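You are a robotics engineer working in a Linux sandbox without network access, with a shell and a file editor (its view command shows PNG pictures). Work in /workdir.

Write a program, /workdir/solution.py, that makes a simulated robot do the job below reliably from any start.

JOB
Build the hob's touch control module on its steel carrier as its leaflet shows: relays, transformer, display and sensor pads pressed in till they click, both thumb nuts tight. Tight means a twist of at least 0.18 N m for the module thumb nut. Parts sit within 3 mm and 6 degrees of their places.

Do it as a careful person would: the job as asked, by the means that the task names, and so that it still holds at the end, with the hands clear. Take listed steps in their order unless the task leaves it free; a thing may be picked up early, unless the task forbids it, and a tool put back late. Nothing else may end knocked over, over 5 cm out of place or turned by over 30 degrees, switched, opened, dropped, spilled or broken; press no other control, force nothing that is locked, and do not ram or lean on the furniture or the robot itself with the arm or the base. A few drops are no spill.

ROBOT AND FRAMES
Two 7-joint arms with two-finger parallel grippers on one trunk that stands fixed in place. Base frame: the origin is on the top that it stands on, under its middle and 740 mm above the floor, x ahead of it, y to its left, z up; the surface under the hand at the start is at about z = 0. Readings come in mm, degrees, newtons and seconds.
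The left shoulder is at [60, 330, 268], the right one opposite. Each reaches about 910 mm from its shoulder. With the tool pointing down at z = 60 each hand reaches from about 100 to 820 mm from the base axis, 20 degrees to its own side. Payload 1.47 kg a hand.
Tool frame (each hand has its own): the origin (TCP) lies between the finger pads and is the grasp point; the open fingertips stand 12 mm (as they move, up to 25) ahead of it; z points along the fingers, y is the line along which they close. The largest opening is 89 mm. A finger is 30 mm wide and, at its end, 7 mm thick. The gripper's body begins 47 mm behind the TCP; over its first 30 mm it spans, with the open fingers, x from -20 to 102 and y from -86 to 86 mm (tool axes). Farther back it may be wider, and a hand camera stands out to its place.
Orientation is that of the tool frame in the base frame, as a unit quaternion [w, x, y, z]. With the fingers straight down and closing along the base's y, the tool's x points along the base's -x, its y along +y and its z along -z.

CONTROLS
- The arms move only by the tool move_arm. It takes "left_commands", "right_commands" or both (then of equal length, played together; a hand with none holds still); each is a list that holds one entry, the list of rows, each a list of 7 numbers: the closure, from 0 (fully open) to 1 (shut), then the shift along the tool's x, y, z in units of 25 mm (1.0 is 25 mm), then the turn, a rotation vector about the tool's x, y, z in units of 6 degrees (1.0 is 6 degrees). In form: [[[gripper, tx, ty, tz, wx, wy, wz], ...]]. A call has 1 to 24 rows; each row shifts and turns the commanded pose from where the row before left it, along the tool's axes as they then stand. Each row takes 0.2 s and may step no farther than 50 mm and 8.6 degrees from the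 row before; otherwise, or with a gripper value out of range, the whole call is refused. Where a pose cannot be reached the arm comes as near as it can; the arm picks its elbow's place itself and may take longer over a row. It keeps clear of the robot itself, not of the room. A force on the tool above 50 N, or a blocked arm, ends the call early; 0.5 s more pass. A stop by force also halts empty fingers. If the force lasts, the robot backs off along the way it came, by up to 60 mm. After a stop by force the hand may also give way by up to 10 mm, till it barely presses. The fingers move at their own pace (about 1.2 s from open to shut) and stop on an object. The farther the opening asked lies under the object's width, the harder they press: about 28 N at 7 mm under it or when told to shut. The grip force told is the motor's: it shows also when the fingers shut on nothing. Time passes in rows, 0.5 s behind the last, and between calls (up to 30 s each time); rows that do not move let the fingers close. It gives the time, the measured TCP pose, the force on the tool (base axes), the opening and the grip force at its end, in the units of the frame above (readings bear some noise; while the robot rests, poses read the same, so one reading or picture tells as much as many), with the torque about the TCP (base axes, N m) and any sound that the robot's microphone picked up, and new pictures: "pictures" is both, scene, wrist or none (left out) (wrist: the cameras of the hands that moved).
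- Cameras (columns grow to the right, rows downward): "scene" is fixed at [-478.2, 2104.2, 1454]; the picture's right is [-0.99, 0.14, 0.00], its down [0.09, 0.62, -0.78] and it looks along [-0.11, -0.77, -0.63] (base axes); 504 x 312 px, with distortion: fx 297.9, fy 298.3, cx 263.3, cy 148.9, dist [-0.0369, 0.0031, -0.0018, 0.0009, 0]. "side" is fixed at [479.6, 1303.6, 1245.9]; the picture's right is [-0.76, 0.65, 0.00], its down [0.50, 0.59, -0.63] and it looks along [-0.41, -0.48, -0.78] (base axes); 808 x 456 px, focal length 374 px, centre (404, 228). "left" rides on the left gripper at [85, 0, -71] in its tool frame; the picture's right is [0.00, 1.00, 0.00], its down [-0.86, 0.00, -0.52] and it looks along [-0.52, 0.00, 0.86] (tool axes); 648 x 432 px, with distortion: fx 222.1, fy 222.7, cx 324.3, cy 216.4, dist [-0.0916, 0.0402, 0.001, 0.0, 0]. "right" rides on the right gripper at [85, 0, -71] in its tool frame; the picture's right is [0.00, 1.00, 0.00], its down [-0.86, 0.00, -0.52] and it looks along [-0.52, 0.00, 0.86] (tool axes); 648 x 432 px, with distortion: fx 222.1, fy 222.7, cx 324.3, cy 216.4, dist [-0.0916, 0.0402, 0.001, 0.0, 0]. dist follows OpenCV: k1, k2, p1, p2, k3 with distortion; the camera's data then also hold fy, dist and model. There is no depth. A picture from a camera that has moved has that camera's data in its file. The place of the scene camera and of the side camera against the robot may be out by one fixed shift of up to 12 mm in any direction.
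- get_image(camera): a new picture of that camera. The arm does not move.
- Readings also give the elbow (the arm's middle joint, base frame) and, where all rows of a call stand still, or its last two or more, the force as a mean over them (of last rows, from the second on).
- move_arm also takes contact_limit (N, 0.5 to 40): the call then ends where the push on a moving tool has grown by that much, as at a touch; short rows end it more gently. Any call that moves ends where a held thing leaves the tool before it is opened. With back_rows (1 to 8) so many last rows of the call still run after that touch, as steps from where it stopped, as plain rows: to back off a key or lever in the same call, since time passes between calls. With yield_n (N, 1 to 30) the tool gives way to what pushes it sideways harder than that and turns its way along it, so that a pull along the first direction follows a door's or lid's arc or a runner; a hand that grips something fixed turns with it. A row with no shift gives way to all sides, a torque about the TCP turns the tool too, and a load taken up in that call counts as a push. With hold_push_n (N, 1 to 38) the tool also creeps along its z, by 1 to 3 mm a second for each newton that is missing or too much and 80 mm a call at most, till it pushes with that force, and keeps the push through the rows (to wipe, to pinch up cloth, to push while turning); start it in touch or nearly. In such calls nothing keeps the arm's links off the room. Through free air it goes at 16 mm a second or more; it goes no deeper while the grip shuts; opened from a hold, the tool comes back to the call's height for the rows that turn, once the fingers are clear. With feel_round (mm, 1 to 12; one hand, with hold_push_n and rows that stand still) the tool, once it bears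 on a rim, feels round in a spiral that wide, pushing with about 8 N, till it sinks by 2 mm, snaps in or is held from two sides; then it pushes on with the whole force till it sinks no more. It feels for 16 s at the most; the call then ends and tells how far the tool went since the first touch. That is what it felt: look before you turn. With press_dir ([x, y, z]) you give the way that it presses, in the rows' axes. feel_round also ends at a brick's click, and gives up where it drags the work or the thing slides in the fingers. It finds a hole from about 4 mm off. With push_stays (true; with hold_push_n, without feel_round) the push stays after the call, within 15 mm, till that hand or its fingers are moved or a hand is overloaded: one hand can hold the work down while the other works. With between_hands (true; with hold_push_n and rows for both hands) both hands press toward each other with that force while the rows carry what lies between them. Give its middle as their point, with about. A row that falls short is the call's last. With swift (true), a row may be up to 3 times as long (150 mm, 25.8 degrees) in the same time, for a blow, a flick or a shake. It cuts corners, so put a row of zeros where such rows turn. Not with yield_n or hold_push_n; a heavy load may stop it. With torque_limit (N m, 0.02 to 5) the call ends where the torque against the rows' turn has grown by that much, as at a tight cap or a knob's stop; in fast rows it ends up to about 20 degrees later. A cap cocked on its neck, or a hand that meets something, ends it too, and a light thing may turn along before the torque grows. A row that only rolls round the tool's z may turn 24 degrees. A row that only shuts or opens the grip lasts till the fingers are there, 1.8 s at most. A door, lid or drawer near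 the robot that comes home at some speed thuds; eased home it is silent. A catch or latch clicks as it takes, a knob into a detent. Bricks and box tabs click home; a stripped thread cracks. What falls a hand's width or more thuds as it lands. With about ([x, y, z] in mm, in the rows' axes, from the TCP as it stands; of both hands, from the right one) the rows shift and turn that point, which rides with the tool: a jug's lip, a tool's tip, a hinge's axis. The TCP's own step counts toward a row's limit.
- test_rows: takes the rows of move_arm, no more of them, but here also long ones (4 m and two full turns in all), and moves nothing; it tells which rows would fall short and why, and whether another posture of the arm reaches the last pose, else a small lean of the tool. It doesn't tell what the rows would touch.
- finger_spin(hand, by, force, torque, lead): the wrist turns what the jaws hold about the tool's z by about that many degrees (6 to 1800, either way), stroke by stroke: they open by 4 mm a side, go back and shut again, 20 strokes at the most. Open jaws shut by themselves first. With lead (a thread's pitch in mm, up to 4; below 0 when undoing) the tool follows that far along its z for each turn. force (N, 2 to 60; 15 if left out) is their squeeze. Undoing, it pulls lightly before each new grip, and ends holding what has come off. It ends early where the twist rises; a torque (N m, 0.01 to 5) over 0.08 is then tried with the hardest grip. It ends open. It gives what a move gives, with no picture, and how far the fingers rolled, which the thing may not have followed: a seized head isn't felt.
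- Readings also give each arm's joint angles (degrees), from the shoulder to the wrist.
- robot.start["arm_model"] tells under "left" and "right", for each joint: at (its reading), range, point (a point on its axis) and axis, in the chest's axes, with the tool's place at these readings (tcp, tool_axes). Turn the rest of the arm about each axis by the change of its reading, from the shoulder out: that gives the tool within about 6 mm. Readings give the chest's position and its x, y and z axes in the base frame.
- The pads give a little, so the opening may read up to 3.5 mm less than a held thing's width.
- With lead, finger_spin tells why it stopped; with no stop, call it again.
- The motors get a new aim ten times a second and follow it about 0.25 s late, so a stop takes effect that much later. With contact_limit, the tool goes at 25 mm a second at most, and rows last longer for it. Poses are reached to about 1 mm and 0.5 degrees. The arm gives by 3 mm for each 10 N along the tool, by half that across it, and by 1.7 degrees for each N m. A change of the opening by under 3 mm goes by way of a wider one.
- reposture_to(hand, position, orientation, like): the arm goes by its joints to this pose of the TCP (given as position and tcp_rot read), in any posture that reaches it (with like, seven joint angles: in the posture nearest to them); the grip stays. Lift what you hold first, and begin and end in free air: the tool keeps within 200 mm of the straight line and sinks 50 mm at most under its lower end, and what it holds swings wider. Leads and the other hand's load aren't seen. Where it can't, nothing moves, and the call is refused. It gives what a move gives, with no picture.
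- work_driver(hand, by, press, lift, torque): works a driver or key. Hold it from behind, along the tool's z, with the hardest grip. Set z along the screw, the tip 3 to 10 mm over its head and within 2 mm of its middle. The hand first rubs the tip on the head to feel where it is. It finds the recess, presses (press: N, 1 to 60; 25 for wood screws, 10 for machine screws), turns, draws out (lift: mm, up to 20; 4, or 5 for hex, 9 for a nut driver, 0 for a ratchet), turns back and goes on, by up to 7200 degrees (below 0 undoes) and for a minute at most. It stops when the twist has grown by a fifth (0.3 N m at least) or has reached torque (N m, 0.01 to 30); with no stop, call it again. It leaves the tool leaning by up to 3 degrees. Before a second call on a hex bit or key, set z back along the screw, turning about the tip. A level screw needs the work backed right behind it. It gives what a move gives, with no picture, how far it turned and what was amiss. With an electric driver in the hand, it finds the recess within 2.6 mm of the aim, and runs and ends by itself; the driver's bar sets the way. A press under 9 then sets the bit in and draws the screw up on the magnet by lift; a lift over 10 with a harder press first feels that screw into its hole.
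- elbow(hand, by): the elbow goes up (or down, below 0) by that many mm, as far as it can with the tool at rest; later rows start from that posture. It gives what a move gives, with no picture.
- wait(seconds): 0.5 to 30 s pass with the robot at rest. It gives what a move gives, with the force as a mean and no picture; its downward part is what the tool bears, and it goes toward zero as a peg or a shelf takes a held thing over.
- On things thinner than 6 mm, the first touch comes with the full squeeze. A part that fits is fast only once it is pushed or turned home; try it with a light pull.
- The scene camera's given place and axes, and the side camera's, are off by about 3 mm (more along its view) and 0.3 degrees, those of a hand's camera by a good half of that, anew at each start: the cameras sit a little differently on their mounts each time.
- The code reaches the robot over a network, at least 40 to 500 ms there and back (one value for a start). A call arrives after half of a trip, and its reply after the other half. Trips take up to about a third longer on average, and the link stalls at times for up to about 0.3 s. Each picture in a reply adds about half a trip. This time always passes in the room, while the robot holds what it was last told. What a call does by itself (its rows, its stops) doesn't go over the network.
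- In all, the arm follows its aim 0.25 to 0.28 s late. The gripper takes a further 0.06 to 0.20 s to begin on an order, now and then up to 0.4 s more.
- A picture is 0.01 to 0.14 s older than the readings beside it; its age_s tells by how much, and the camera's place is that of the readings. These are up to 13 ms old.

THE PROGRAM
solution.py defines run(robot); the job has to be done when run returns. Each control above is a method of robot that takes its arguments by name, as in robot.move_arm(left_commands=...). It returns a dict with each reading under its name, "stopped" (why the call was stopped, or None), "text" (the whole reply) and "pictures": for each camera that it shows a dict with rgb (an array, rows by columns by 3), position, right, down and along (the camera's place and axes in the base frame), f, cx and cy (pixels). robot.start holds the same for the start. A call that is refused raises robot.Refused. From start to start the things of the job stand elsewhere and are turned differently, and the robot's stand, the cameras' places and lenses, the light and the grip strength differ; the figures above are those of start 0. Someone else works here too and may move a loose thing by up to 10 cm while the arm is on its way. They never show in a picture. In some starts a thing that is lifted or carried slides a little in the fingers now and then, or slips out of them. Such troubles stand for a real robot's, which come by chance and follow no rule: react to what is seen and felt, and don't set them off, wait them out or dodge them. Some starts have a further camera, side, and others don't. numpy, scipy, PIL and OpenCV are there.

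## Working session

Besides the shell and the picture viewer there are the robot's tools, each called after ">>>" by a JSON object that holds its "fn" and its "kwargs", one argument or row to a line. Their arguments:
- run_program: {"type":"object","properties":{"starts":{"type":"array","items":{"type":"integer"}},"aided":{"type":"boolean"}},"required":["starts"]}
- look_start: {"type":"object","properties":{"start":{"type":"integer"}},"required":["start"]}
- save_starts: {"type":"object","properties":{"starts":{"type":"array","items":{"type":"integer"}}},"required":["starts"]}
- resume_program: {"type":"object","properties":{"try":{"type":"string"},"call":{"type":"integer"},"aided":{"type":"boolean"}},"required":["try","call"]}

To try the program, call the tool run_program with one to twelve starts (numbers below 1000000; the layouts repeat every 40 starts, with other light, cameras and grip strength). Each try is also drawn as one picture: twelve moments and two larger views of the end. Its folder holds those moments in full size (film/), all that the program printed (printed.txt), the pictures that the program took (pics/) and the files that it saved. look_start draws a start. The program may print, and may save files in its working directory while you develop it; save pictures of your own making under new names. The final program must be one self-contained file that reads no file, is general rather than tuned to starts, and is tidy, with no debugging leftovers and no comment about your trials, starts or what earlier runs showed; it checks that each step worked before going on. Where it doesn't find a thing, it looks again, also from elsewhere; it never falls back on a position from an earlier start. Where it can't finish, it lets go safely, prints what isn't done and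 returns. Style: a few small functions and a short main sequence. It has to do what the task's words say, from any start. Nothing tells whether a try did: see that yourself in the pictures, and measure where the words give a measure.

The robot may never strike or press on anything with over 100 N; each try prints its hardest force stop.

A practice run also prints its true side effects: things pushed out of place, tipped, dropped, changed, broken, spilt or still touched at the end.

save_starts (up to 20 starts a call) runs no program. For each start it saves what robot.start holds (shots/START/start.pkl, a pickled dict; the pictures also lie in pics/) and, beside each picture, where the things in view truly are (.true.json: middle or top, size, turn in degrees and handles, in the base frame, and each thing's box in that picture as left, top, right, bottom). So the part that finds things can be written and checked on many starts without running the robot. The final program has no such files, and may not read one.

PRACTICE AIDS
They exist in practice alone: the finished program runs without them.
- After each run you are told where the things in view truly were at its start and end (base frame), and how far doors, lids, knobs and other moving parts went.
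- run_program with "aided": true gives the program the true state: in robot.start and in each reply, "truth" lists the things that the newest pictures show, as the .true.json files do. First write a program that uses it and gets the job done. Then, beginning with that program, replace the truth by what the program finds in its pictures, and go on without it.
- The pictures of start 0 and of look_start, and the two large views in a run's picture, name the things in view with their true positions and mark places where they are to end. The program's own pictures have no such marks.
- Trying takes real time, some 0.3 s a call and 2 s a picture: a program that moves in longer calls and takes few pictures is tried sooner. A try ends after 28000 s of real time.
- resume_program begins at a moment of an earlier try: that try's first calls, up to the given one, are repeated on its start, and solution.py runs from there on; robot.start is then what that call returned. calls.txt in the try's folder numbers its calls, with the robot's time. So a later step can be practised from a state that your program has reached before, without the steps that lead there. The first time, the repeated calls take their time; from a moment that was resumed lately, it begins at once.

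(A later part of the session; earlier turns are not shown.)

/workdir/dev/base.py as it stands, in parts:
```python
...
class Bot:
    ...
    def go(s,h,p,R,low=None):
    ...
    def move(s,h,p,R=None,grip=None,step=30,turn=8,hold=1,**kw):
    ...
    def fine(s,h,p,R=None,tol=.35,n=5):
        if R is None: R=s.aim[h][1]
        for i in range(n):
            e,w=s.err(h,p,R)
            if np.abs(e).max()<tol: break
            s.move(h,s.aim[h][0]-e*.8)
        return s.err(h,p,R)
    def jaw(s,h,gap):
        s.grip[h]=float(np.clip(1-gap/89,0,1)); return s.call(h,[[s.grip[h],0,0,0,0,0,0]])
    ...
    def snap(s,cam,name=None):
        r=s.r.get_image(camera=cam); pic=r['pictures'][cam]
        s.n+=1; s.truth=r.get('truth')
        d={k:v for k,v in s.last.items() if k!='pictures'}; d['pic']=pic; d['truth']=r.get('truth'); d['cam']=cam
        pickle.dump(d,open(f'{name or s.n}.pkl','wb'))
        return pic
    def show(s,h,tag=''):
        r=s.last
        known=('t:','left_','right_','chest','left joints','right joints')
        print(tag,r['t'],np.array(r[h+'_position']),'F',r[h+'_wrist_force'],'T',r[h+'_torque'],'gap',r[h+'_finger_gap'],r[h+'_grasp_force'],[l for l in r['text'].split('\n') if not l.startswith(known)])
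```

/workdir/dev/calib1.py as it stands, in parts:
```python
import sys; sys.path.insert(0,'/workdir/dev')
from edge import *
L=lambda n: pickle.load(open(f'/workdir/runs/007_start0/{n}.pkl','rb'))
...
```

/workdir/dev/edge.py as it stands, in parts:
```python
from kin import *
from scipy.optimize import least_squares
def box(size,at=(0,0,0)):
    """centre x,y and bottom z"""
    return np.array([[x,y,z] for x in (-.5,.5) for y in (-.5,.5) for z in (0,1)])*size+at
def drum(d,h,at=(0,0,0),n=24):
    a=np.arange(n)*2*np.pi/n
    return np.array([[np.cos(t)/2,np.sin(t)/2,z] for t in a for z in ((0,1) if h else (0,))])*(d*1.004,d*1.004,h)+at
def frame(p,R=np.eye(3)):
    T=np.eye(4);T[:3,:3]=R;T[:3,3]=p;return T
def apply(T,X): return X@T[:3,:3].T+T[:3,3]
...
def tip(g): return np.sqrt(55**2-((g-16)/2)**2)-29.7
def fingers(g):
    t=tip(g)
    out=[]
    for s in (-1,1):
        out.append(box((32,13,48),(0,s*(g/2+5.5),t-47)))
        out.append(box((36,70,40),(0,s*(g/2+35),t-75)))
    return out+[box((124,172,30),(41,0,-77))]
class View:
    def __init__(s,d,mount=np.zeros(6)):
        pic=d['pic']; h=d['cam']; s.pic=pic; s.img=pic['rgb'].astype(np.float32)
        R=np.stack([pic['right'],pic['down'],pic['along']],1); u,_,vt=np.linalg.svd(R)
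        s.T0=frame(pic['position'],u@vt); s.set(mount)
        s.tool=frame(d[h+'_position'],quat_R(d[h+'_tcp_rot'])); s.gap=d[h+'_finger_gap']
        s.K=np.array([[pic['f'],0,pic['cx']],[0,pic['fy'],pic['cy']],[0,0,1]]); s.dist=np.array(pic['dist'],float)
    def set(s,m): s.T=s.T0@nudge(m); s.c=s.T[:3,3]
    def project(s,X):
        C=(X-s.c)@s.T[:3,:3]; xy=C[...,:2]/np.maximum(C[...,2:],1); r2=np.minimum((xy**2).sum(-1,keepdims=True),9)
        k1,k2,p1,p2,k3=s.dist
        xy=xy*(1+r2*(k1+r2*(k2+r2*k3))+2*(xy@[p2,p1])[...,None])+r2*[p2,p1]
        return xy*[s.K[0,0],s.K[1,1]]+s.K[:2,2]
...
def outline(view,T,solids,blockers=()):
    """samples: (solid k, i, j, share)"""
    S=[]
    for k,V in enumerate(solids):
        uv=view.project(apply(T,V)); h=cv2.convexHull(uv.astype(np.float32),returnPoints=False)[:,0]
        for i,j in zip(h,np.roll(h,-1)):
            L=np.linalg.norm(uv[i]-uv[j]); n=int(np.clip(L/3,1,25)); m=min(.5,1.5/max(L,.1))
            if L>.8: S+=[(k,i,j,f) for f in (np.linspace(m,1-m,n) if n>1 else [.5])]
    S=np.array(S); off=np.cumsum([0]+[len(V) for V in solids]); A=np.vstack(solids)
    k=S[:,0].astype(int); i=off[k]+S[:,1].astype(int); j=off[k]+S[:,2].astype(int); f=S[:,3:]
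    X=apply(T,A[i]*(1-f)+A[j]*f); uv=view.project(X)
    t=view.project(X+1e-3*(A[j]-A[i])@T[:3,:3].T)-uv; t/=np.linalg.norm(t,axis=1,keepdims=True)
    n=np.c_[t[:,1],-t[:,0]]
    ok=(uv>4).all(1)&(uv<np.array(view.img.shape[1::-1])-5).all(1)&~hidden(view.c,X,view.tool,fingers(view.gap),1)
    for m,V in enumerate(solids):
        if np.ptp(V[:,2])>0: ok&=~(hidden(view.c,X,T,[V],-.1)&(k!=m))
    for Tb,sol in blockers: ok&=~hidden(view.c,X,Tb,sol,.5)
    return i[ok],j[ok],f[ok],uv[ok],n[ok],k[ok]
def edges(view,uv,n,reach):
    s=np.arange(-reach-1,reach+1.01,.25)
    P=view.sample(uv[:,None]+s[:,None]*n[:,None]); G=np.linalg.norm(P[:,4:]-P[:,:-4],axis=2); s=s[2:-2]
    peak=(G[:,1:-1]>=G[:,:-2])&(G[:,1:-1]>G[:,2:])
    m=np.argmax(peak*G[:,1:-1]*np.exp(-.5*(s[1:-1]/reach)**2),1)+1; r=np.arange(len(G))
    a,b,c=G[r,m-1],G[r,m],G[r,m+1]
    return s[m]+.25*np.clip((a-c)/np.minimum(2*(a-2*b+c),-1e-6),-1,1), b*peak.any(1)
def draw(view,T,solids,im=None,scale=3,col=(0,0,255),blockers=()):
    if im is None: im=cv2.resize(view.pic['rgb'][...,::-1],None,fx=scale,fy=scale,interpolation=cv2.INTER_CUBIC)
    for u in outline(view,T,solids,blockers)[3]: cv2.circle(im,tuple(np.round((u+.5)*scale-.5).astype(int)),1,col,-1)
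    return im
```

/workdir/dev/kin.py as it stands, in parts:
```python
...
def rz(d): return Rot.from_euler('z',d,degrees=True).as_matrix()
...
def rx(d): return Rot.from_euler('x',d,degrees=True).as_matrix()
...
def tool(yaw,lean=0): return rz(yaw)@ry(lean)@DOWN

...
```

View /tmp/m.png

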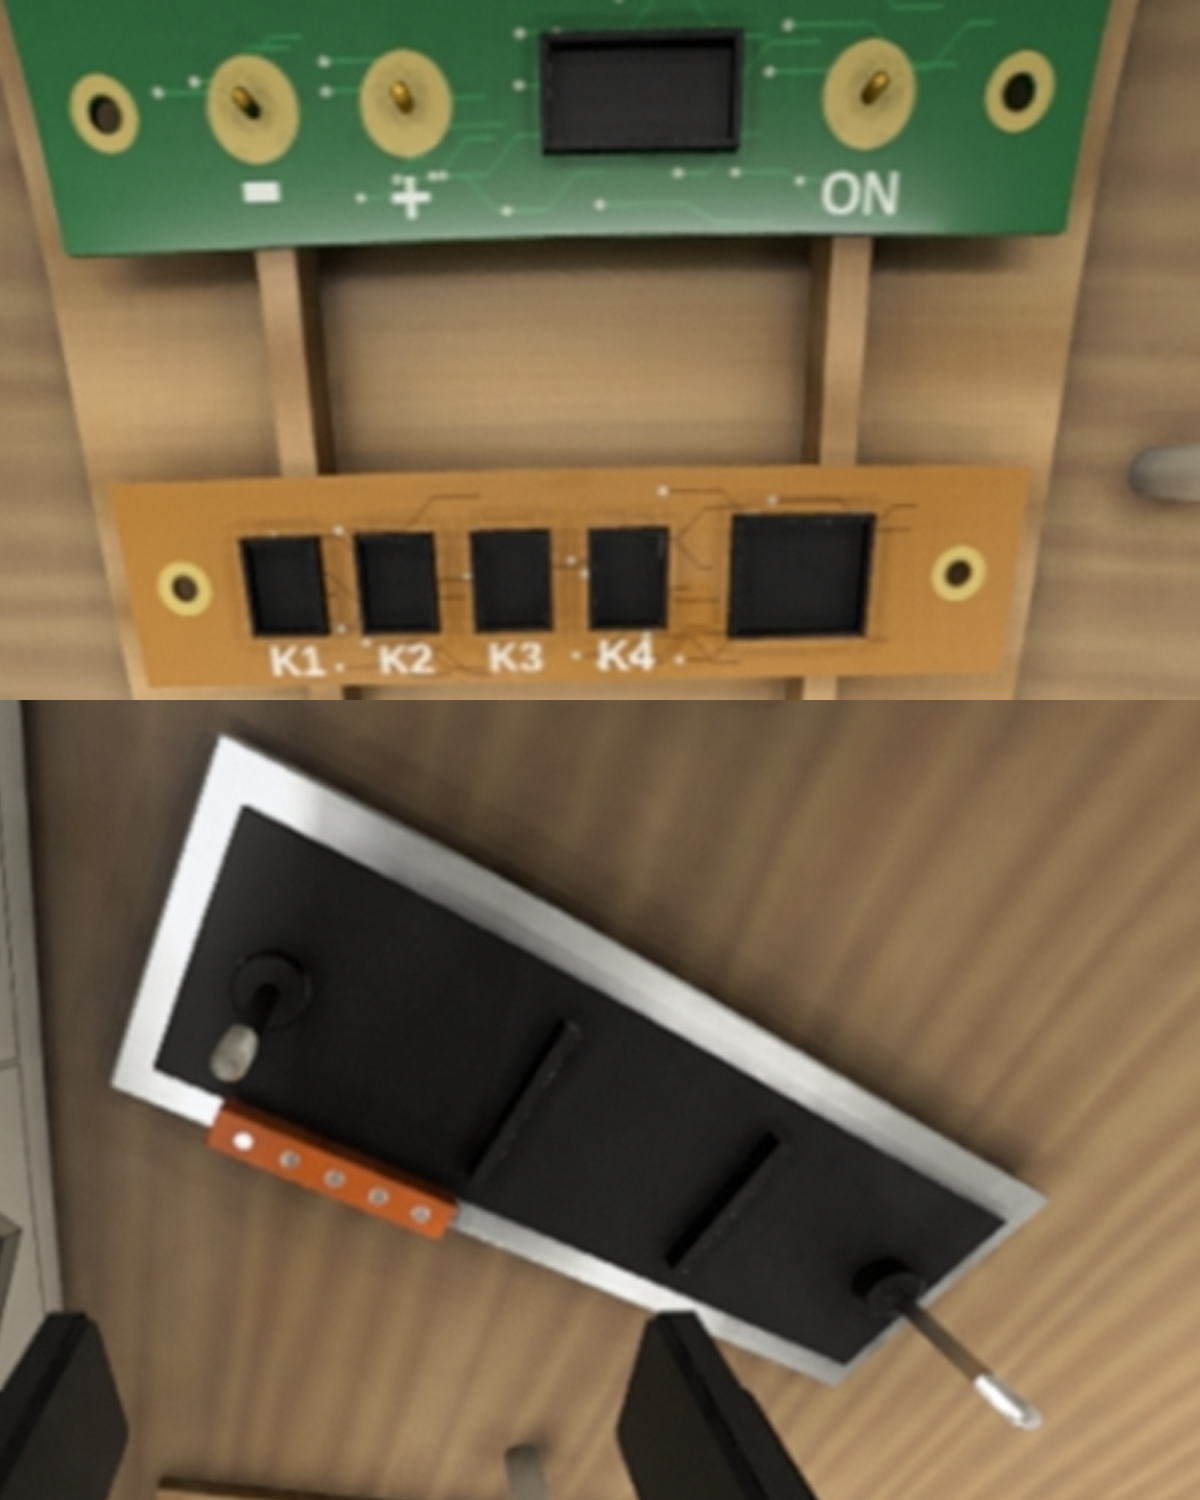

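```bash
cd /workdir && sed -i 's/return out+\[box((124,172,30),(41,0,-77))\]/return out+[box((76,172,30),(0,0,-77))]/; s/<np.array(view.img.shape\[1::-1\])-5/<(643,372)/' dev/edge.py && python3 dev/calib1.py; python3 dev/calib1.py du dv df
```

```text
{'t': 2.0, 'hx': 103.88, 'ring': 14.82, 'hole': 7.0, 'k1': -74.96, 'k2': -44.92, 'k3': -14.95, 'k4': 15.01, 'tx': 59.96, 'sx': 20.49, 'sy': 26.54, 'sh': 2.98, 'p1': -69.95, 'p2': -34.91, 'p3': 69.99, 'dx': 18.04, 'dh': 3.32, 'pd': 21.1, 'gl': 239.5, 'gw': 55.86, 'cl': 268.23, 'cw': 88.98, 'ch': 12.79, 'il': 248.84, 'iw': 67.02, 'ih': 3.32, 'ox': -69.79, 'oy': -37.84, 'ol': 69.06, 'ow': 11.83, 'oh': 12.03, 'sp': 103.4, 'sd': 5.7, 'sz': 61.21, 'st': 74.0, 'ax': 319.85, 'ay': 430.86, 'az': 27.77, 'aw': -89.19, 'bx': 429.81, 'by': 432.45, 'bz': 27.9, 'bw': -89.18, 'cx': 366.84, 'cy': 105.97, 'cyaw': 164.34, 'm0': 0.6, 'm1': 0.14, 'm2': 0.42, 'm3': 0.05, 'm4': -0.11, 'm5': 0.13, 'du': -0.45, 'dv': -0.68, 'df': -0.28}
[0.17 0.12 0.13 0.19 0.2  0.19 0.16 0.34 0.14 0.15 0.18 0.13 0.16 0.12 0.15 0.14 0.12 0.23 0.19]
{'t': 2.0, 'hx': 103.88, 'ring': 14.83, 'hole': 7.0, 'k1': -74.99, 'k2': -44.94, 'k3': -14.98, 'k4': 14.97, 'tx': 59.94, 'sx': 20.5, 'sy': 26.54, 'sh': 3.0, 'p1': -69.96, 'p2': -34.91, 'p3': 69.98, 'dx': 18.01, 'dh': 3.28, 'pd': 21.09, 'gl': 239.53, 'gw': 55.85, 'cl': 268.49, 'cw': 89.08, 'ch': 12.39, 'il': 248.93, 'iw': 67.06, 'ih': 3.43, 'ox': -69.83, 'oy': -37.9, 'ol': 69.16, 'ow': 11.73, 'oh': 12.35, 'sp': 103.36, 'sd': 5.71, 'sz': 61.17, 'st': 74.0, 'ax': 319.85, 'ay': 430.81, 'az': 27.67, 'aw': -89.19, 'bx': 429.82, 'by': 432.44, 'bz': 27.78, 'bw': -89.17, 'cx': 366.82, 'cy': 106.0, 'cyaw': 164.36, 'm0': 0.82, 'm1': 0.46, 'm2': 0.22, 'm3': -0.02, 'm4': -0.06, 'm5': 0.12, 'du': 0.0, 'dv': 0.0, 'df': 0.0}
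[0.17 0.13 0.13 0.25 0.17 0.19 0.15 0.3  0.14 0.13 0.18 0.12 0.18 0.12 0.13 0.14 0.14 0.27 0.2 ]
```

View /tmp/m.png

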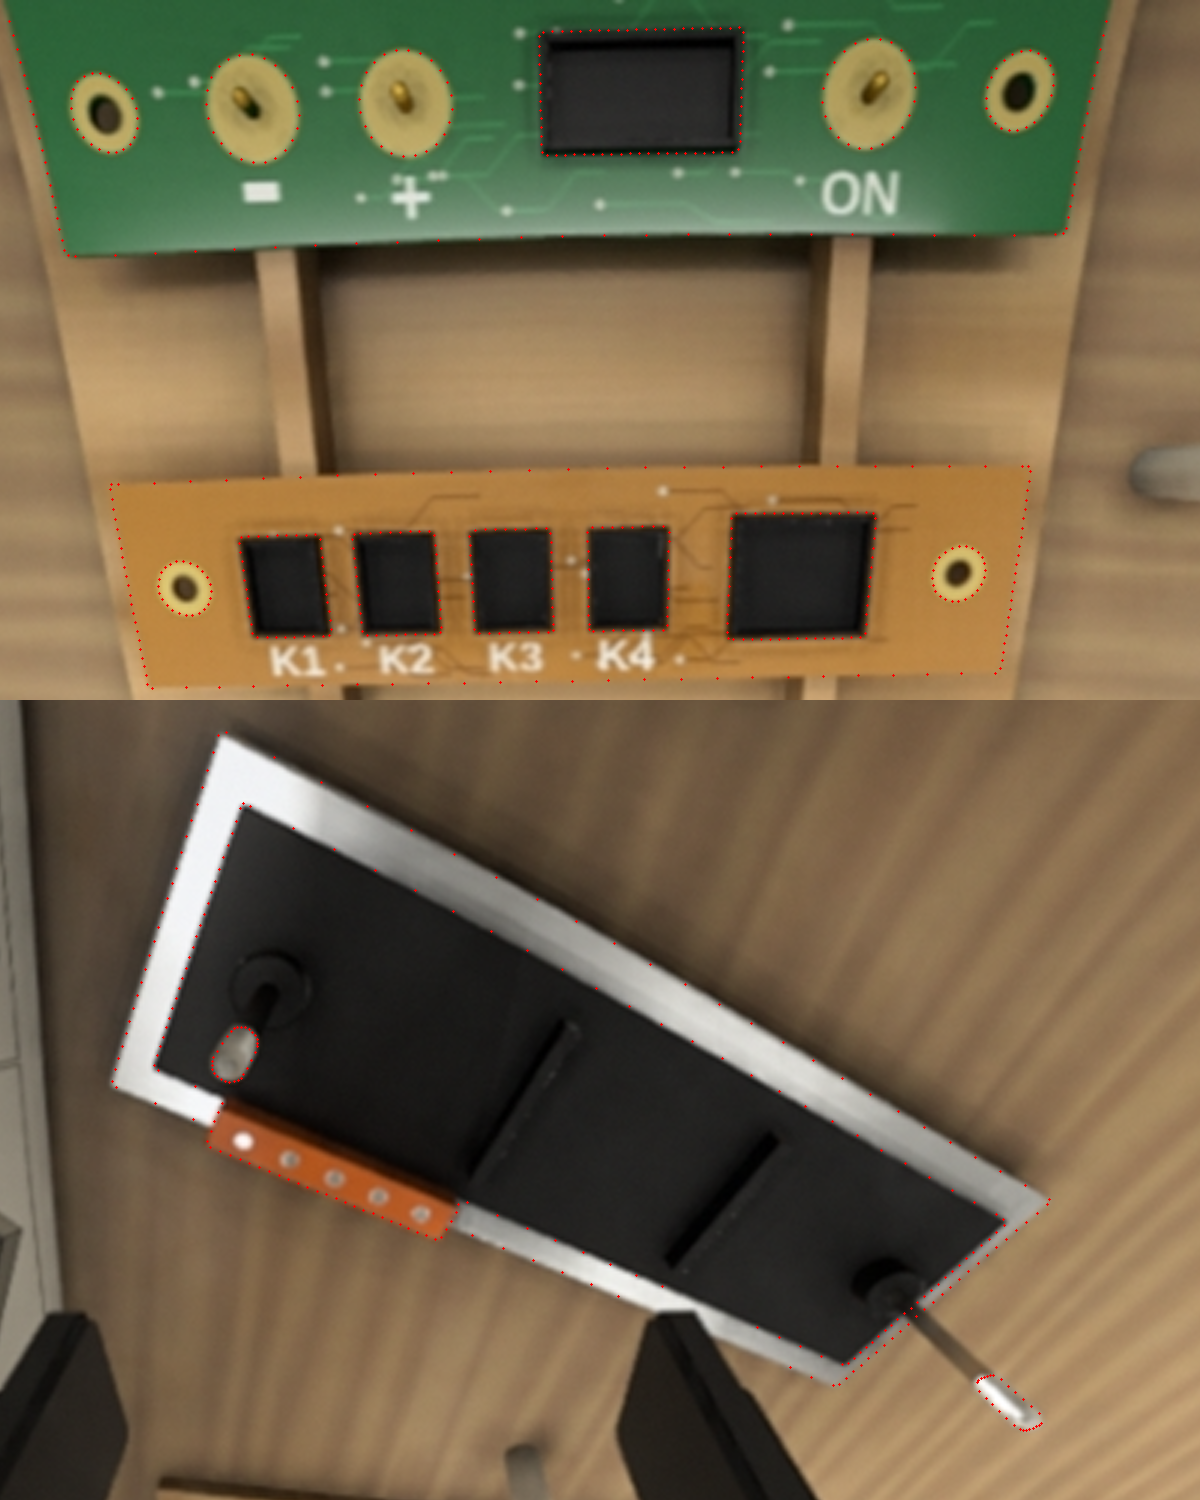

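```bash
cd /workdir
python3 - <<'E'
s=open('/workdir/dev/edge.py').read()
s=s.replace("[[pic['f'],0,pic['cx']],[0,pic['fy'],pic['cy']],[0,0,1]]","[[pic['f'],0,pic['cx']-.5],[0,pic['fy'],pic['cy']-.5],[0,0,1]]")
s+='''
RINGS=[drum(15,0,(x,0,0)) for x in (-104,104)]
PLATE=box((240,56,4),(0,0,-4))
MODEL={'power':[PLATE]+RINGS+[box((20.6,26.6,3),(x,0,0)) for x in (-75,-45,-15,15)]+[box((36.6,32.6,3),(60,0,0))],
 'touch':[PLATE]+RINGS+[drum(21,0,(x,0,0)) for x in (-70,-35,70)]+[box((44.6,22.6,3),(18,0,0))],
 'carrier':[box((269,89.5,0),(0,0,12)),box((249.5,67.3,3),(0,0,12)),box((69.5,12,12),(-70,-38,12))]+[drum(5.8,14,(x,0,60)) for x in (-104,104)],
 'relay':[box((16,22,20))],'pad':[drum(16,15)],'spacer':[drum(15,30),drum(7,0,(0,0,30))],
 'display':[box((40,18,14))],'transformer':[box((32,28,4)),box((30,12,20),(0,0,4))],'nut':[drum(26,8,(0,0,6)),drum(6,0,(0,0,14))]}
def fit(views,T,solids,slack,axes=np.eye(3),reaches=(4,2.5,1.5,1.5),blockers=(),mount=None):
    slack=np.array(slack,float); x=np.zeros(6 if mount is None else 12)
    def pose(x): return frame(T[:3,3]+axes@(x[:3]*slack[:3]),Rot.from_rotvec(axes@(x[3:6]*slack[3:]),degrees=True).as_matrix()@T[:3,:3])
    A=np.vstack(solids)
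    for reach in reaches:
        obs=[];total=0
        for v in views:
            i,j,f,uv,n,k=outline(v,pose(x),solids,blockers); total+=len(i)
            if len(i)==0: continue
            d,g=edges(v,uv,n,reach); ok=g>5
            obs.append((v,(A[i]*(1-f)+A[j]*f)[ok],(uv+d[:,None]*n)[ok],n[ok]))
        def res(x):
            if mount is not None:
                for v in views: v.set(mount+x[6:]*(2,2,2,.2,.2,.2))
            Tx=pose(x)
            return np.concatenate([((v.project(apply(Tx,X))-uv)*n).sum(1) for v,X,uv,n in obs]+[x*.3])
        r=least_squares(res,x,loss='cauchy',f_scale=.15*reach+.1,max_nfev=20); x=r.x
    e=res(x)[:-len(x)]; quality=(np.abs(e)<.6).sum()/max(total,1)
    if mount is not None: mount+=x[6:]*(2,2,2,.2,.2,.2)
    return pose(x),round(float(quality),2)
def desc(T): return np.r_[T[:3,3],Rot.from_matrix(T[:3,:3]).as_euler('xyz',degrees=True)]
def yaw_of(T): return np.degrees(np.arctan2(T[1,0],T[0,0]))
'''
open('/workdir/dev/edge.py','w').write(s)
s=open('/workdir/dev/base.py').read()
s=s.replace("from kin import *","from edge import *").replace("        return pic\n","        return View(d,s.mount[cam]) if cam in s.mount else pic\n").replace("s.n=0;","s.n=0; s.mount={'left':np.zeros(6),'right':np.zeros(6)};")
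s=s.replace("print(tag,r['t'],np.array(r[h+'_position']),'F',r[h+'_wrist_force'],'T',r[h+'_torque'],'gap',r[h+'_finger_gap'],r[h+'_grasp_force'],[l for l","print(tag,r['t'],np.array(r[h+'_position']),'F',r[h+'_wrist_force'],'T',r[h+'_torque'],'gap',r[h+'_finger_gap'],r[h+'_grasp_force'],[l[:110] for l")
open('/workdir/dev/base.py','w').write(s)
E
cat > solution.py <<'E'
import sys; sys.path.insert(0,'/workdir/dev')
from base import *
def run(robot):
    b=Bot(robot)
    h='left'
    vs=[]
    for yaw in (270,180,90):
        R=tool(yaw,15); b.go(h,np.array([320,430,110])-R[:,0]*[35,35,0],R); vs.append(b.snap(h))
    T,q=fit(vs,frame((319,430,28),rz(-89)),MODEL['power'],(5,5,2,.3,.3,3),mount=b.mount[h]); print('board',desc(T),q,b.mount[h])
    yaw=yaw_of(T)+180; R=tool(yaw); c=T[:3,3]
    z=c[2]-4-3+tip(56)
    b.go(h,[c[0],c[1],110],R,low=[c[0],c[1],z]); b.move(h,[c[0],c[1],z+15],grip=1-72/89); b.move(h,[c[0],c[1],z]); print(b.fine(h,[c[0],c[1],z]))
    b.jaw(h,0); b.show(h,'grip')
    b.move(h,[c[0],c[1],130]); b.show(h,'lift')
    v=b.snap(h,'held'); H0=np.linalg.inv(frame([c[0],c[1],z],R))@T
    Th,q=fit([v],v.tool@H0,MODEL['power'],(3,2,3,3,3,3)); H=np.linalg.inv(v.tool)@Th; print('in hand',desc(H0),desc(H),q)
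    C=frame((366,106,0),rz(164))
    G=C@frame((0,0,90))@np.linalg.inv(H); R=G[:3,:3]
    b.go(h,G[:3,3]+[0,0,20]+R[:,1]*70,R,low=G[:3,3]-[0,0,60]); v=b.snap(h,'side')
    Th,q=fit([v],v.tool@H,MODEL['power'],(3,2,3,3,3,3)); H=np.linalg.inv(v.tool)@Th; print('in hand',desc(H),q)
    C1,q=fit([v],C,MODEL['carrier'],(3,3,1,.1,.1,2),blockers=[(Th,[PLATE])]); print('carrier',desc(C1),q)
    b.move(h,G[:3,3]+[0,0,20]-R[:,1]*70); v2=b.snap(h,'side2')
    C2,q=fit([v2],C,MODEL['carrier'],(3,3,1,.1,.1,2),blockers=[(v2.tool@H,[PLATE])]); print('carrier',desc(C2),q)
    C,q=fit([v,v2],C,MODEL['carrier'],(3,3,1,.1,.1,2),blockers=[(Th,[PLATE]),(v2.tool@H,[PLATE])]); print('carrier',desc(C),q)
    G=C@frame((0,0,81))@np.linalg.inv(H); p,R=G[:3,3],G[:3,:3]
    b.move(h,p+[0,0,15],R); b.move(h,p,R); print(b.fine(h,p,R)); b.snap(h,'over'); print('board top is TCP',81-p[2])
    b.move(h,b.aim[h][0]-[0,0,20],step=2,contact_limit=5); b.show(h,'down1')
    if not b.last['stopped']:
        b.move(h,b.aim[h][0]-[0,0,45],step=4,contact_limit=8); b.show(h,'down2')
    b.snap(h,'down')
    pickle.dump((b.mount,H,C),open('state.pkl','wb'))
E
```

```text
(no output)
```

>>> {"fn": "run_program", "kwargs": {
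  "starts": [0],
  "aided": true
}}

```text
start 0: the program ran to its end; ended at 41 s after 28 calls; force stops 0; side effects: tm power is still touched; picture: runs/008_start0/film.png
truly, at the start (base frame, mm): module carrier middle [366.0, 106.0, 37.0], turned 164.0 degrees; brown power board middle [319.0, 430.0, 28.0], turned -89.0 degrees; green touch board middle [429.0, 432.0, 29.0], turned -89.0 degrees; white spacer middle [347.0, 254.0, 15.0], turned 169.0 degrees; white spacer middle [302.0, -295.0, 15.0], turned 32.0 degrees; blue relay middle [179.0, -171.0, 10.0], turned -115.0 degrees; blue relay middle [440.0, -340.0, 10.0], turned -56.0 degrees; blue relay middle [223.0, -17.0, 8.0], turned -161.0 degrees; small transformer middle [308.0, -40.0, 21.0], turned 69.0 degrees; digit display middle [277.0, -128.0, 16.0], turned -79.0 degrees; sensor pad middle [188.0, 4.0, 8.0], turned -71.0 degrees; sensor pad middle [459.0, -202.0, 8.0], turned -55.0 degrees; sensor pad middle [485.0, -36.0, 8.0], turned 101.0 degrees; module thumb nut middle [457.0, -91.0, 8.0], turned 168.0 degrees; module thumb nut middle [376.0, -21.0, 7.0], turned 13.0 degrees; leaflet middle [625.0, -267.0, 133.0], turned -90.0 degrees
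truly, at the end (base frame, mm): module carrier middle [366.0, 106.0, 37.0], turned 164.0 degrees; brown power board middle [366.0, 105.0, 76.0], turned 164.0 degrees; green touch board middle [429.0, 432.0, 29.0], turned -89.0 degrees; white spacer middle [347.0, 254.0, 15.0], turned 169.0 degrees; white spacer middle [302.0, -295.0, 15.0], turned 32.0 degrees; blue relay middle [440.0, -340.0, 10.0], turned -56.0 degrees; blue relay middle [223.0, -17.0, 8.0], turned -161.0 degrees; small transformer middle [308.0, -40.0, 21.0], turned 69.0 degrees; digit display middle [277.0, -128.0, 16.0], turned -79.0 degrees; sensor pad middle [188.0, 4.0, 8.0], turned -71.0 degrees; sensor pad middle [459.0, -202.0, 8.0], turned -55.0 degrees; sensor pad middle [485.0, -36.0, 8.0], turned 101.0 degrees; module thumb nut middle [457.0, -91.0, 8.0], turned 168.0 degrees; module thumb nut middle [376.0, -21.0, 7.0], turned 13.0 degrees; leaflet middle [625.0, 160.0, 133.0], turned -90.0 degrees; kit board with a blue mat middle [334.0, -160.0, 11.0], turned -90.0 degrees
board [319.84 430.75  26.65   0.17  -0.03 -88.98] 0.99 [ 0.09  0.01  1.15  0.07  0.08 -0.03]
(array([-0.34, -0.05,  0.32]), array([ 0.08, -0.08,  0.11]))
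grip 23.2 [319.6 430.7  41.6] F [0.4, 0.0, 1.3] T [-0.13, -0.02, 0.03] gap 56.2 26.9 []
off by [-2.94  1.85 -0.2 ] [ 0.08 -0.08  0.11] []
lift 24.6 [316.9 432.6 129.8] F [-0.8, -0.3, -1.1] T [0.01, -0.02, 0.01] gap 56.2 27.6 []
in hand [   0.      0.     14.53 -179.83    0.03   -0.  ] [  -0.22   -1.29   14.68 -179.82    0.28   -0.07] 0.99
in hand [ -0.22  -0.2   14.13 179.01   0.24  -0.79] 0.63
carrier [363.48 101.54  -9.5    0.53  -0.23 164.41] 0.88
off by [ 2.71 -1.11  1.53] [-0.27 -0.12  0.08] []
carrier [366.45 105.72  -0.16  -0.08  -0.1  164.78] 0.83
carrier [366.53 106.15  -0.84  -0.06   0.07 164.67] 0.8
(array([ 0.07, -0.89,  0.42]), array([-0.18,  0.11,  0.02]))
board top is TCP -13.282241435490604
down1 40.7 [366.2 104.5  90.4] F [-1.1, 0.3, -0.6] T [-0.03, -0.1, 0.02] gap 56.2 27.0 ['stopped in row 4 (left hand): the force on the tool changed by as much as was asked; the commanded pose now li']
```

```bash
cd /workdir && python3 - <<'E'
import sys; sys.path.insert(0,'/workdir/dev')
from edge import *
L=lambda n: pickle.load(open(f'/workdir/runs/008_start0/{n}.pkl','rb'))
mount,H,C=L('state'); ims=[]
for n in ['1','2','3','held','side','side2','over','down']:
    v=View(L(n),mount['left']); print(n,desc(np.linalg.inv(v.tool)@v.T0),v.pic['age_s'],L(n)['left_joint angles'])
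    if n in '123': continue
    Th,q=fit([v],v.tool@frame((0,-1,14.6),rx(180)),MODEL['power'],(3,2,3,3,3,3)); print('   ',desc(np.linalg.inv(v.tool)@Th),q)
    im=draw(v,Th,MODEL['power'],scale=2)
    if n!='held': draw(v,C,MODEL['carrier'],im,scale=2,col=(0,255,0),blockers=[(Th,[PLATE])])
    if n in('side','side2','down'): ims.append(im[:760,330:970] if n=='down' else im[:760,230:870] if n=='side' else im[:760,430:1070])
cv2.imwrite('/tmp/m.png',np.hstack(ims))
E
```

```text
1 [ 85.13   0.68 -70.13 -31.18   0.13  90.08] 0.048 [5.8, -31.4, -11.5, 166.7, -29.3, 47.1, 106.8]
2 [ 85.63  -0.03 -70.   -31.1   -0.05  90.04] 0.054 [-75.8, -18.3, 30.2, 155.4, -144.0, -35.5, 105.1]
3 [ 84.55  -0.59 -70.38 -31.17  -0.12  90.08] 0.032 [-32.0, -17.0, -3.0, 154.6, 14.5, 52.0, -134.7]
held [ 84.74  -1.12 -70.02 -31.19  -0.12  90.06] 0.053 [-17.7, -31.3, -4.4, 162.8, -3.1, 48.4, -108.2]
    [  -0.22   -1.29   14.68 -179.79    0.28   -0.07] 0.98
side [ 84.73   0.57 -70.34 -31.26   0.04  90.13] 0.052 [92.2, -27.9, -66.1, 146.2, -33.6, 51.0, -144.5]
    [ -0.26   0.52  14.18 179.9    0.19   0.02] 0.98
side2 [ 84.69   0.17 -70.2  -31.23   0.1   90.02] 0.025 [118.4, -9.5, -72.7, 138.3, -13.2, 44.9, -140.6]
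    [ -0.22   0.38  14.35 179.66   0.22  -0.11] 0.97
over [ 84.53   0.57 -70.53 -31.22   0.12  90.11] 0.05 [109.2, -15.0, -74.6, 145.9, -21.5, 39.6, -144.3]
    [ -0.38   0.67  14.06 179.83   0.24  -0.01] 0.95
down [ 84.49   0.62 -70.1  -31.19   0.08  90.08] 0.033 [110.3, -13.9, -75.7, 146.3, -20.9, 38.0, -144.6]
    [ -0.39   0.72  14.51 179.82   0.17  -0.04] 0.99
```

View /tmp/m.png

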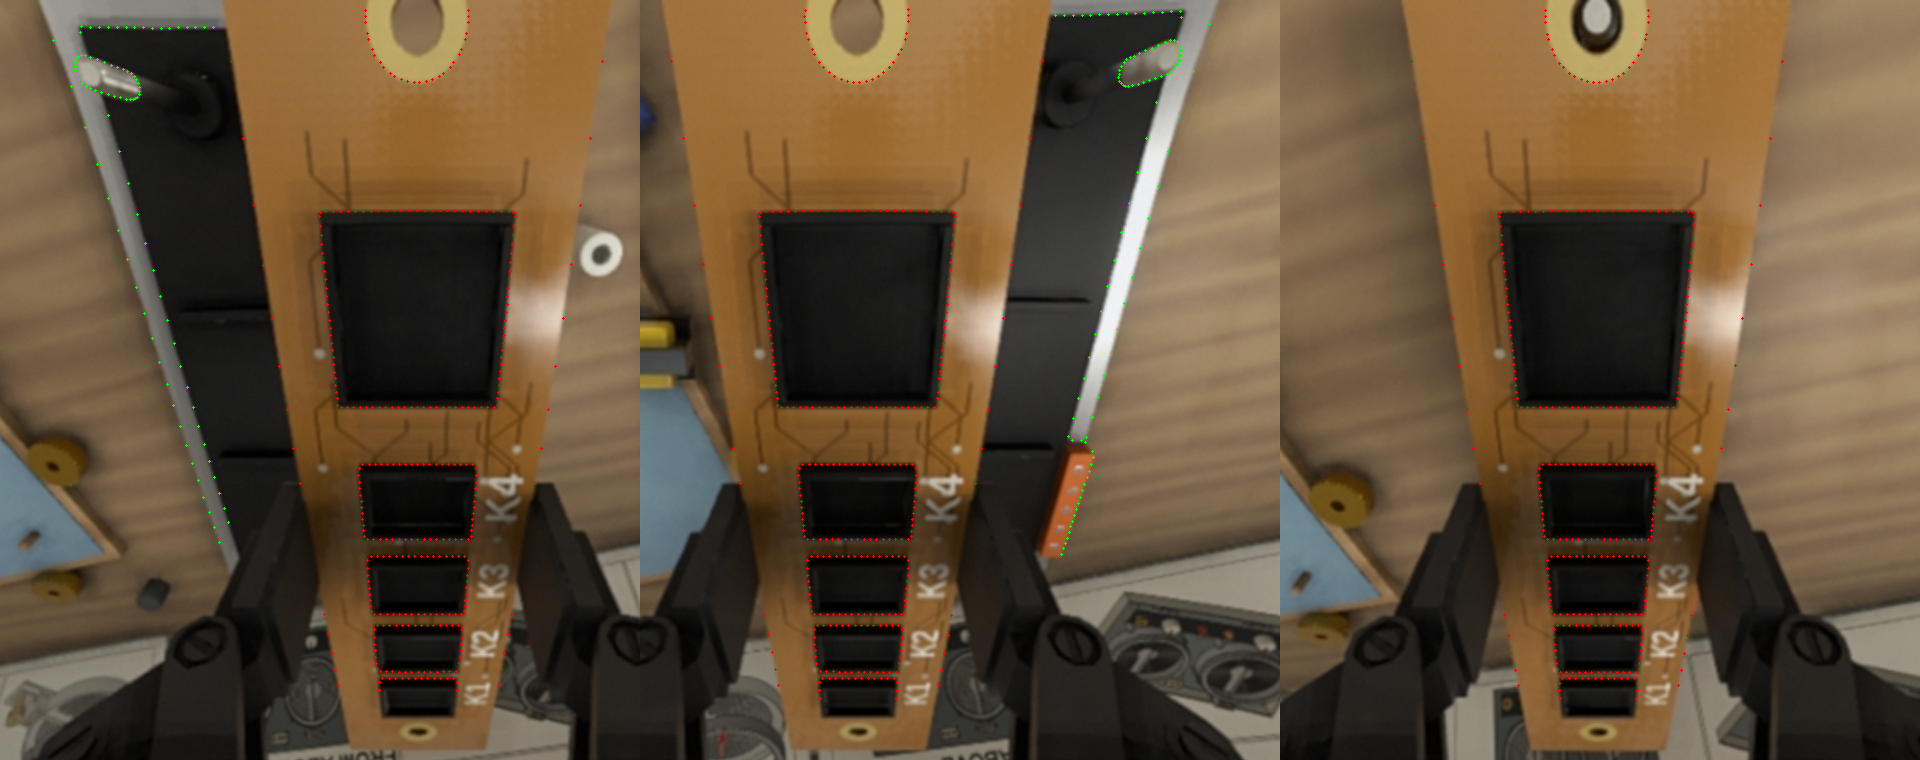

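```bash
cd /workdir && python3 - <<'E'
import sys,glob; sys.path.insert(0,'/workdir/dev')
from edge import *
for run in ('007','008'):
    A=[];B=[];N=[];W=[]
    for f in sorted(glob.glob(f'/workdir/runs/{run}_start0/*.pkl')):
        d=pickle.load(open(f,'rb'))
        if not isinstance(d,dict): continue
        v=View(d); R=v.tool[:3,:3]
        A.append(np.hstack([R,np.eye(3)])); B.append(v.c-v.tool[:3,3]); N.append((f.split('/')[-1],v.tool[:3,3].tolist()))
    x=np.linalg.lstsq(np.vstack(A),np.concatenate(B),rcond=None)[0]; print(x)
    for a,b,n in zip(A,B,N): print(n,b-a@x)
ds=[pickle.load(open(f'/workdir/shots/{s}/start.pkl','rb')) for s in range(12)]
for d in ds:
    print(*[desc(np.linalg.inv((v:=View(dict(d,pic=d['pictures'][h],cam=h))).tool)@v.T0) for h in ('left','right')])
E
```

```text
[ 85.08   0.1  -71.41   0.7    0.25  -1.15]
('board0.pkl', [319.8, 464.0, 110.0]) [-0.18 -0.62 -0.44]
('board1.pkl', [286.0, 430.3, 110.1]) [ 0.28  0.06 -0.34]
('board2.pkl', [320.1, 396.1, 109.9]) [-0.19  0.55  0.02]
('board3.pkl', [419.9, 396.5, 109.8]) [ 0.08 -0.03  0.11]
('board4.pkl', [386.3, 430.4, 130.3]) [-0.19 -0.02  0.16]
('board5.pkl', [419.8, 463.8, 110.4]) [ 0.12  0.05 -0.1 ]
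('board6.pkl', [394.1, 454.1, 150.3]) [-0.01 -0.15 -0.19]
('carrier0.pkl', [375.3, 138.0, 129.8]) [-0.1   0.21  0.09]
('carrier1.pkl', [333.4, 115.2, 129.9]) [0.02 0.02 0.1 ]
('carrier2.pkl', [356.5, 73.5, 130.0]) [-0.31  0.16 -0.15]
('carrier3.pkl', [261.6, 106.1, 110.3]) [ 0.35 -0.75  0.14]
('carrier4.pkl', [433.9, 119.7, 109.5]) [0.11 0.01 0.28]
('gap0.pkl', [191.4, 202.2, 45.2]) [-0.1   0.03 -0.21]
('gap10.pkl', [190.1, 201.3, 46.5]) [0.1  0.13 0.09]
('gap25.pkl', [189.2, 200.5, 46.1]) [-0.1   0.33  0.39]
('gap40.pkl', [190.3, 198.8, 45.1]) [ 0.2  -0.07 -0.11]
('gap60.pkl', [188.8, 199.7, 46.5]) [ 0.    0.03 -0.01]
('gap89.pkl', [189.7, 200.9, 43.6]) [-0.1   0.03  0.19]
[ 85.19  -0.01 -71.48   0.75   0.29  -1.26]
('1.pkl', [319.8, 395.7, 110.1]) [-0.06  0.   -0.06]
('2.pkl', [286.2, 430.0, 109.8]) [ 0.06 -0.27 -0.06]
('3.pkl', [320.4, 463.5, 110.3]) [-0.17  0.05  0.03]
('down.pkl', [366.2, 104.5, 90.4]) [ 0.11  0.09 -0.12]
('held.pkl', [316.9, 432.6, 129.8]) [ 0.36  0.19 -0.2 ]
('over.pkl', [366.3, 105.7, 94.7]) [0.05 0.06 0.3 ]
('side.pkl', [385.7, 174.3, 125.1]) [-0.14  0.14  0.13]
('side2.pkl', [349.4, 38.9, 126.0]) [-0.2  -0.26 -0.02]
[ 84.     0.4  -70.5  -31.24   0.02  90.03] [ 84.7   -0.1  -70.6  -31.26   0.02  90.03]
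[ 84.26  -0.43 -70.07 -31.14  -0.06  89.98] [ 84.6   -0.4  -70.9  -31.16  -0.09  89.87]
[ 85.5    0.6  -70.3  -31.08  -0.05  89.89] [ 85.4    0.2  -70.7  -31.05  -0.05  89.88]
[ 86.     0.37 -70.3  -31.11  -0.04  90.02] [ 85.3   -0.2  -70.6  -31.09  -0.06  89.92]
[ 84.2   -0.1  -70.   -31.17   0.03  89.98] [ 84.4    0.   -70.7  -31.18   0.05  89.96]
[ 85.1   -1.   -70.2  -31.16   0.04  89.97] [ 85.     0.1  -70.7  -31.13   0.04  89.97]
[ 85.8    0.7  -69.8  -31.07  -0.07  89.98] [ 84.8    0.1  -70.8  -31.06  -0.05  89.97]
[ 85.2    0.57 -70.2  -31.15  -0.07  90.08] [ 85.4    0.   -70.5  -31.16  -0.04  89.96]
[ 85.3    0.5  -70.2  -31.04  -0.03  89.89] [ 85.3    0.   -70.8  -31.03  -0.02  89.89]
[ 84.6   -0.33 -70.1  -31.14  -0.    90.07] [ 85.    -0.2  -70.5  -31.14  -0.03  89.99]
[ 85.6   -1.   -70.   -31.11  -0.02  90.  ] [ 85.4   -0.4  -70.7  -31.11  -0.01  90.  ]
[ 85.5    0.2  -70.4  -31.14   0.01  89.96] [ 85.1    0.3  -70.7  -31.14   0.02  89.95]
```

```bash
cd /workdir && python3 - <<'E'
import sys,glob; sys.path.insert(0,'/workdir/dev')
from edge import *
ds=[pickle.load(open(f'/workdir/shots/{s}/start.pkl','rb')) for s in range(40)]
def sub(p):
    g=np.abs(p[2:]-p[:-2]); m=np.argmax(g[1:-1])+1; a,b,c=g[m-1:m+2]; return m+1+(a-c)/(2*(a-2*b+c))
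for s,d in enumerate(ds[:24]):
    out=[]
    for h in ('left','right'):
        p=d['pictures'][h]; im=p['rgb'].astype(float).mean(2)
        out+=[d[h+'_finger_gap'],p['cx'],p['cy'],244+sub(im[244:266,226:231].mean(1)),244+sub(im[244:266,421:426].mean(1)),232+sub(im[270:274,232:252].mean(0)),398+sub(im[270:274,398:418].mean(0))]
    print(s,np.array(out))
E
```

```text
0 [ 88.7  324.3  216.4  248.51 253.11 243.81 410.79  88.7  324.3  216.4  259.11 255.73 235.22 414.32]
1 [ 88.8  324.3  216.4  247.53 252.26 240.32 403.75  89.   324.3  216.4  247.98 253.28 235.59 413.88]
2 [ 88.7  324.3  216.4  249.53 249.77 242.3  405.72  88.6  324.3  216.4  249.26 250.09 241.67 411.25]
3 [ 89.   324.3  216.4  253.76 253.88 241.89 412.98  89.   324.3  216.4  249.99 245.91 239.07 415.02]
4 [ 88.6  324.3  216.4  254.93 250.03 242.85 413.96  88.8  324.3  216.4  252.16 254.65 238.82 415.53]
5 [ 88.8  324.3  216.4  255.98 255.3  235.94 408.99  89.   324.3  216.4  255.25 254.61 237.77 410.94]
6 [ 88.8  324.3  216.4  249.69 249.75 237.67 409.37  88.8  324.3  216.4  251.26 250.34 242.98 414.86]
7 [ 88.6  324.3  216.4  249.12 250.58 245.09 407.71  88.9  324.3  216.4  255.08 252.27 234.44 408.21]
8 [ 89.3  324.3  216.4  256.04 255.88 236.82 412.17  89.   324.3  216.4  251.31 251.72 240.   407.08]
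9 [ 88.8  324.3  216.4  255.55 254.92 233.86 409.44  88.6  324.3  216.4  257.27 254.82 241.34 408.8 ]
10 [ 88.7  324.3  216.4  256.2  255.45 235.35 402.17  88.5  324.3  216.4  258.   254.92 235.43 412.63]
11 [ 88.7  324.3  216.4  254.03 251.26 246.12 411.61  88.8  324.3  216.4  253.25 252.75 236.53 411.42]
12 [ 88.8  324.3  216.4  255.53 255.89 238.91 413.87  88.9  324.3  216.4  250.13 255.11 238.97 409.36]
13 [ 88.6  324.3  216.4  256.75 254.36 234.61 409.28  89.2  324.3  216.4  252.13 252.89 239.11 414.88]
14 [ 88.9  324.3  216.4  246.78 254.7  236.64 409.8   88.8  324.3  216.4  248.45 248.69 237.85 406.55]
15 [ 88.8  324.3  216.4  254.54 251.35 235.26 406.04  88.7  324.3  216.4  252.84 252.37 238.55 409.61]
16 [ 88.6  324.3  216.4  247.6  254.46 237.27 412.14  88.7  324.3  216.4  253.14 252.24 236.41 407.19]
17 [ 88.8  324.3  216.4  251.99 257.16 236.45 415.46  88.8  324.3  216.4  250.07 250.61 242.33 410.2 ]
18 [ 88.8  324.3  216.4  249.96 247.   238.79 412.92  88.6  324.3  216.4  255.75 255.8  237.88 412.16]
19 [ 88.8  324.3  216.4  251.29 251.48 240.14 406.83  88.7  324.3  216.4  257.06 257.4  236.12 411.6 ]
20 [ 88.8  324.3  216.4  252.15 251.93 236.33 409.76  88.8  324.3  216.4  258.01 252.5  236.15 412.59]
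21 [ 88.8  324.3  216.4  255.17 254.39 237.73 414.16  88.8  324.3  216.4  253.41 253.06 237.41 406.52]
22 [ 88.7  324.3  216.4  248.97 252.42 233.58 409.21  88.7  324.3  216.4  256.38 254.32 235.17 408.22]
23 [ 88.8  324.3  216.4  252.44 251.82 237.27 408.08  88.8  324.3  216.4  250.43 250.57 240.11 409.05]
```

```bash
cd /workdir && python3 - <<'E'
import pickle,cv2,numpy as np
ims=[]
for s in range(12):
    p=pickle.load(open(f'/workdir/shots/{s}/start.pkl','rb'))['pictures']['left']
    a=[cv2.resize(p['rgb'][240:300,x:x+50,::-1],None,fx=3,fy=3,interpolation=cv2.INTER_NEAREST) for x in (200,398)]
    i=np.hstack(a); i[15*3]=(0,0,255); i[:,43*3]=(0,0,255); i[:,150+8*3]=(0,0,255); ims.append(i)
cv2.imwrite('/tmp/m.png',np.vstack([np.hstack(ims[i:i+4]) for i in range(0,12,4)]))
E
```

```text
(no output)
```

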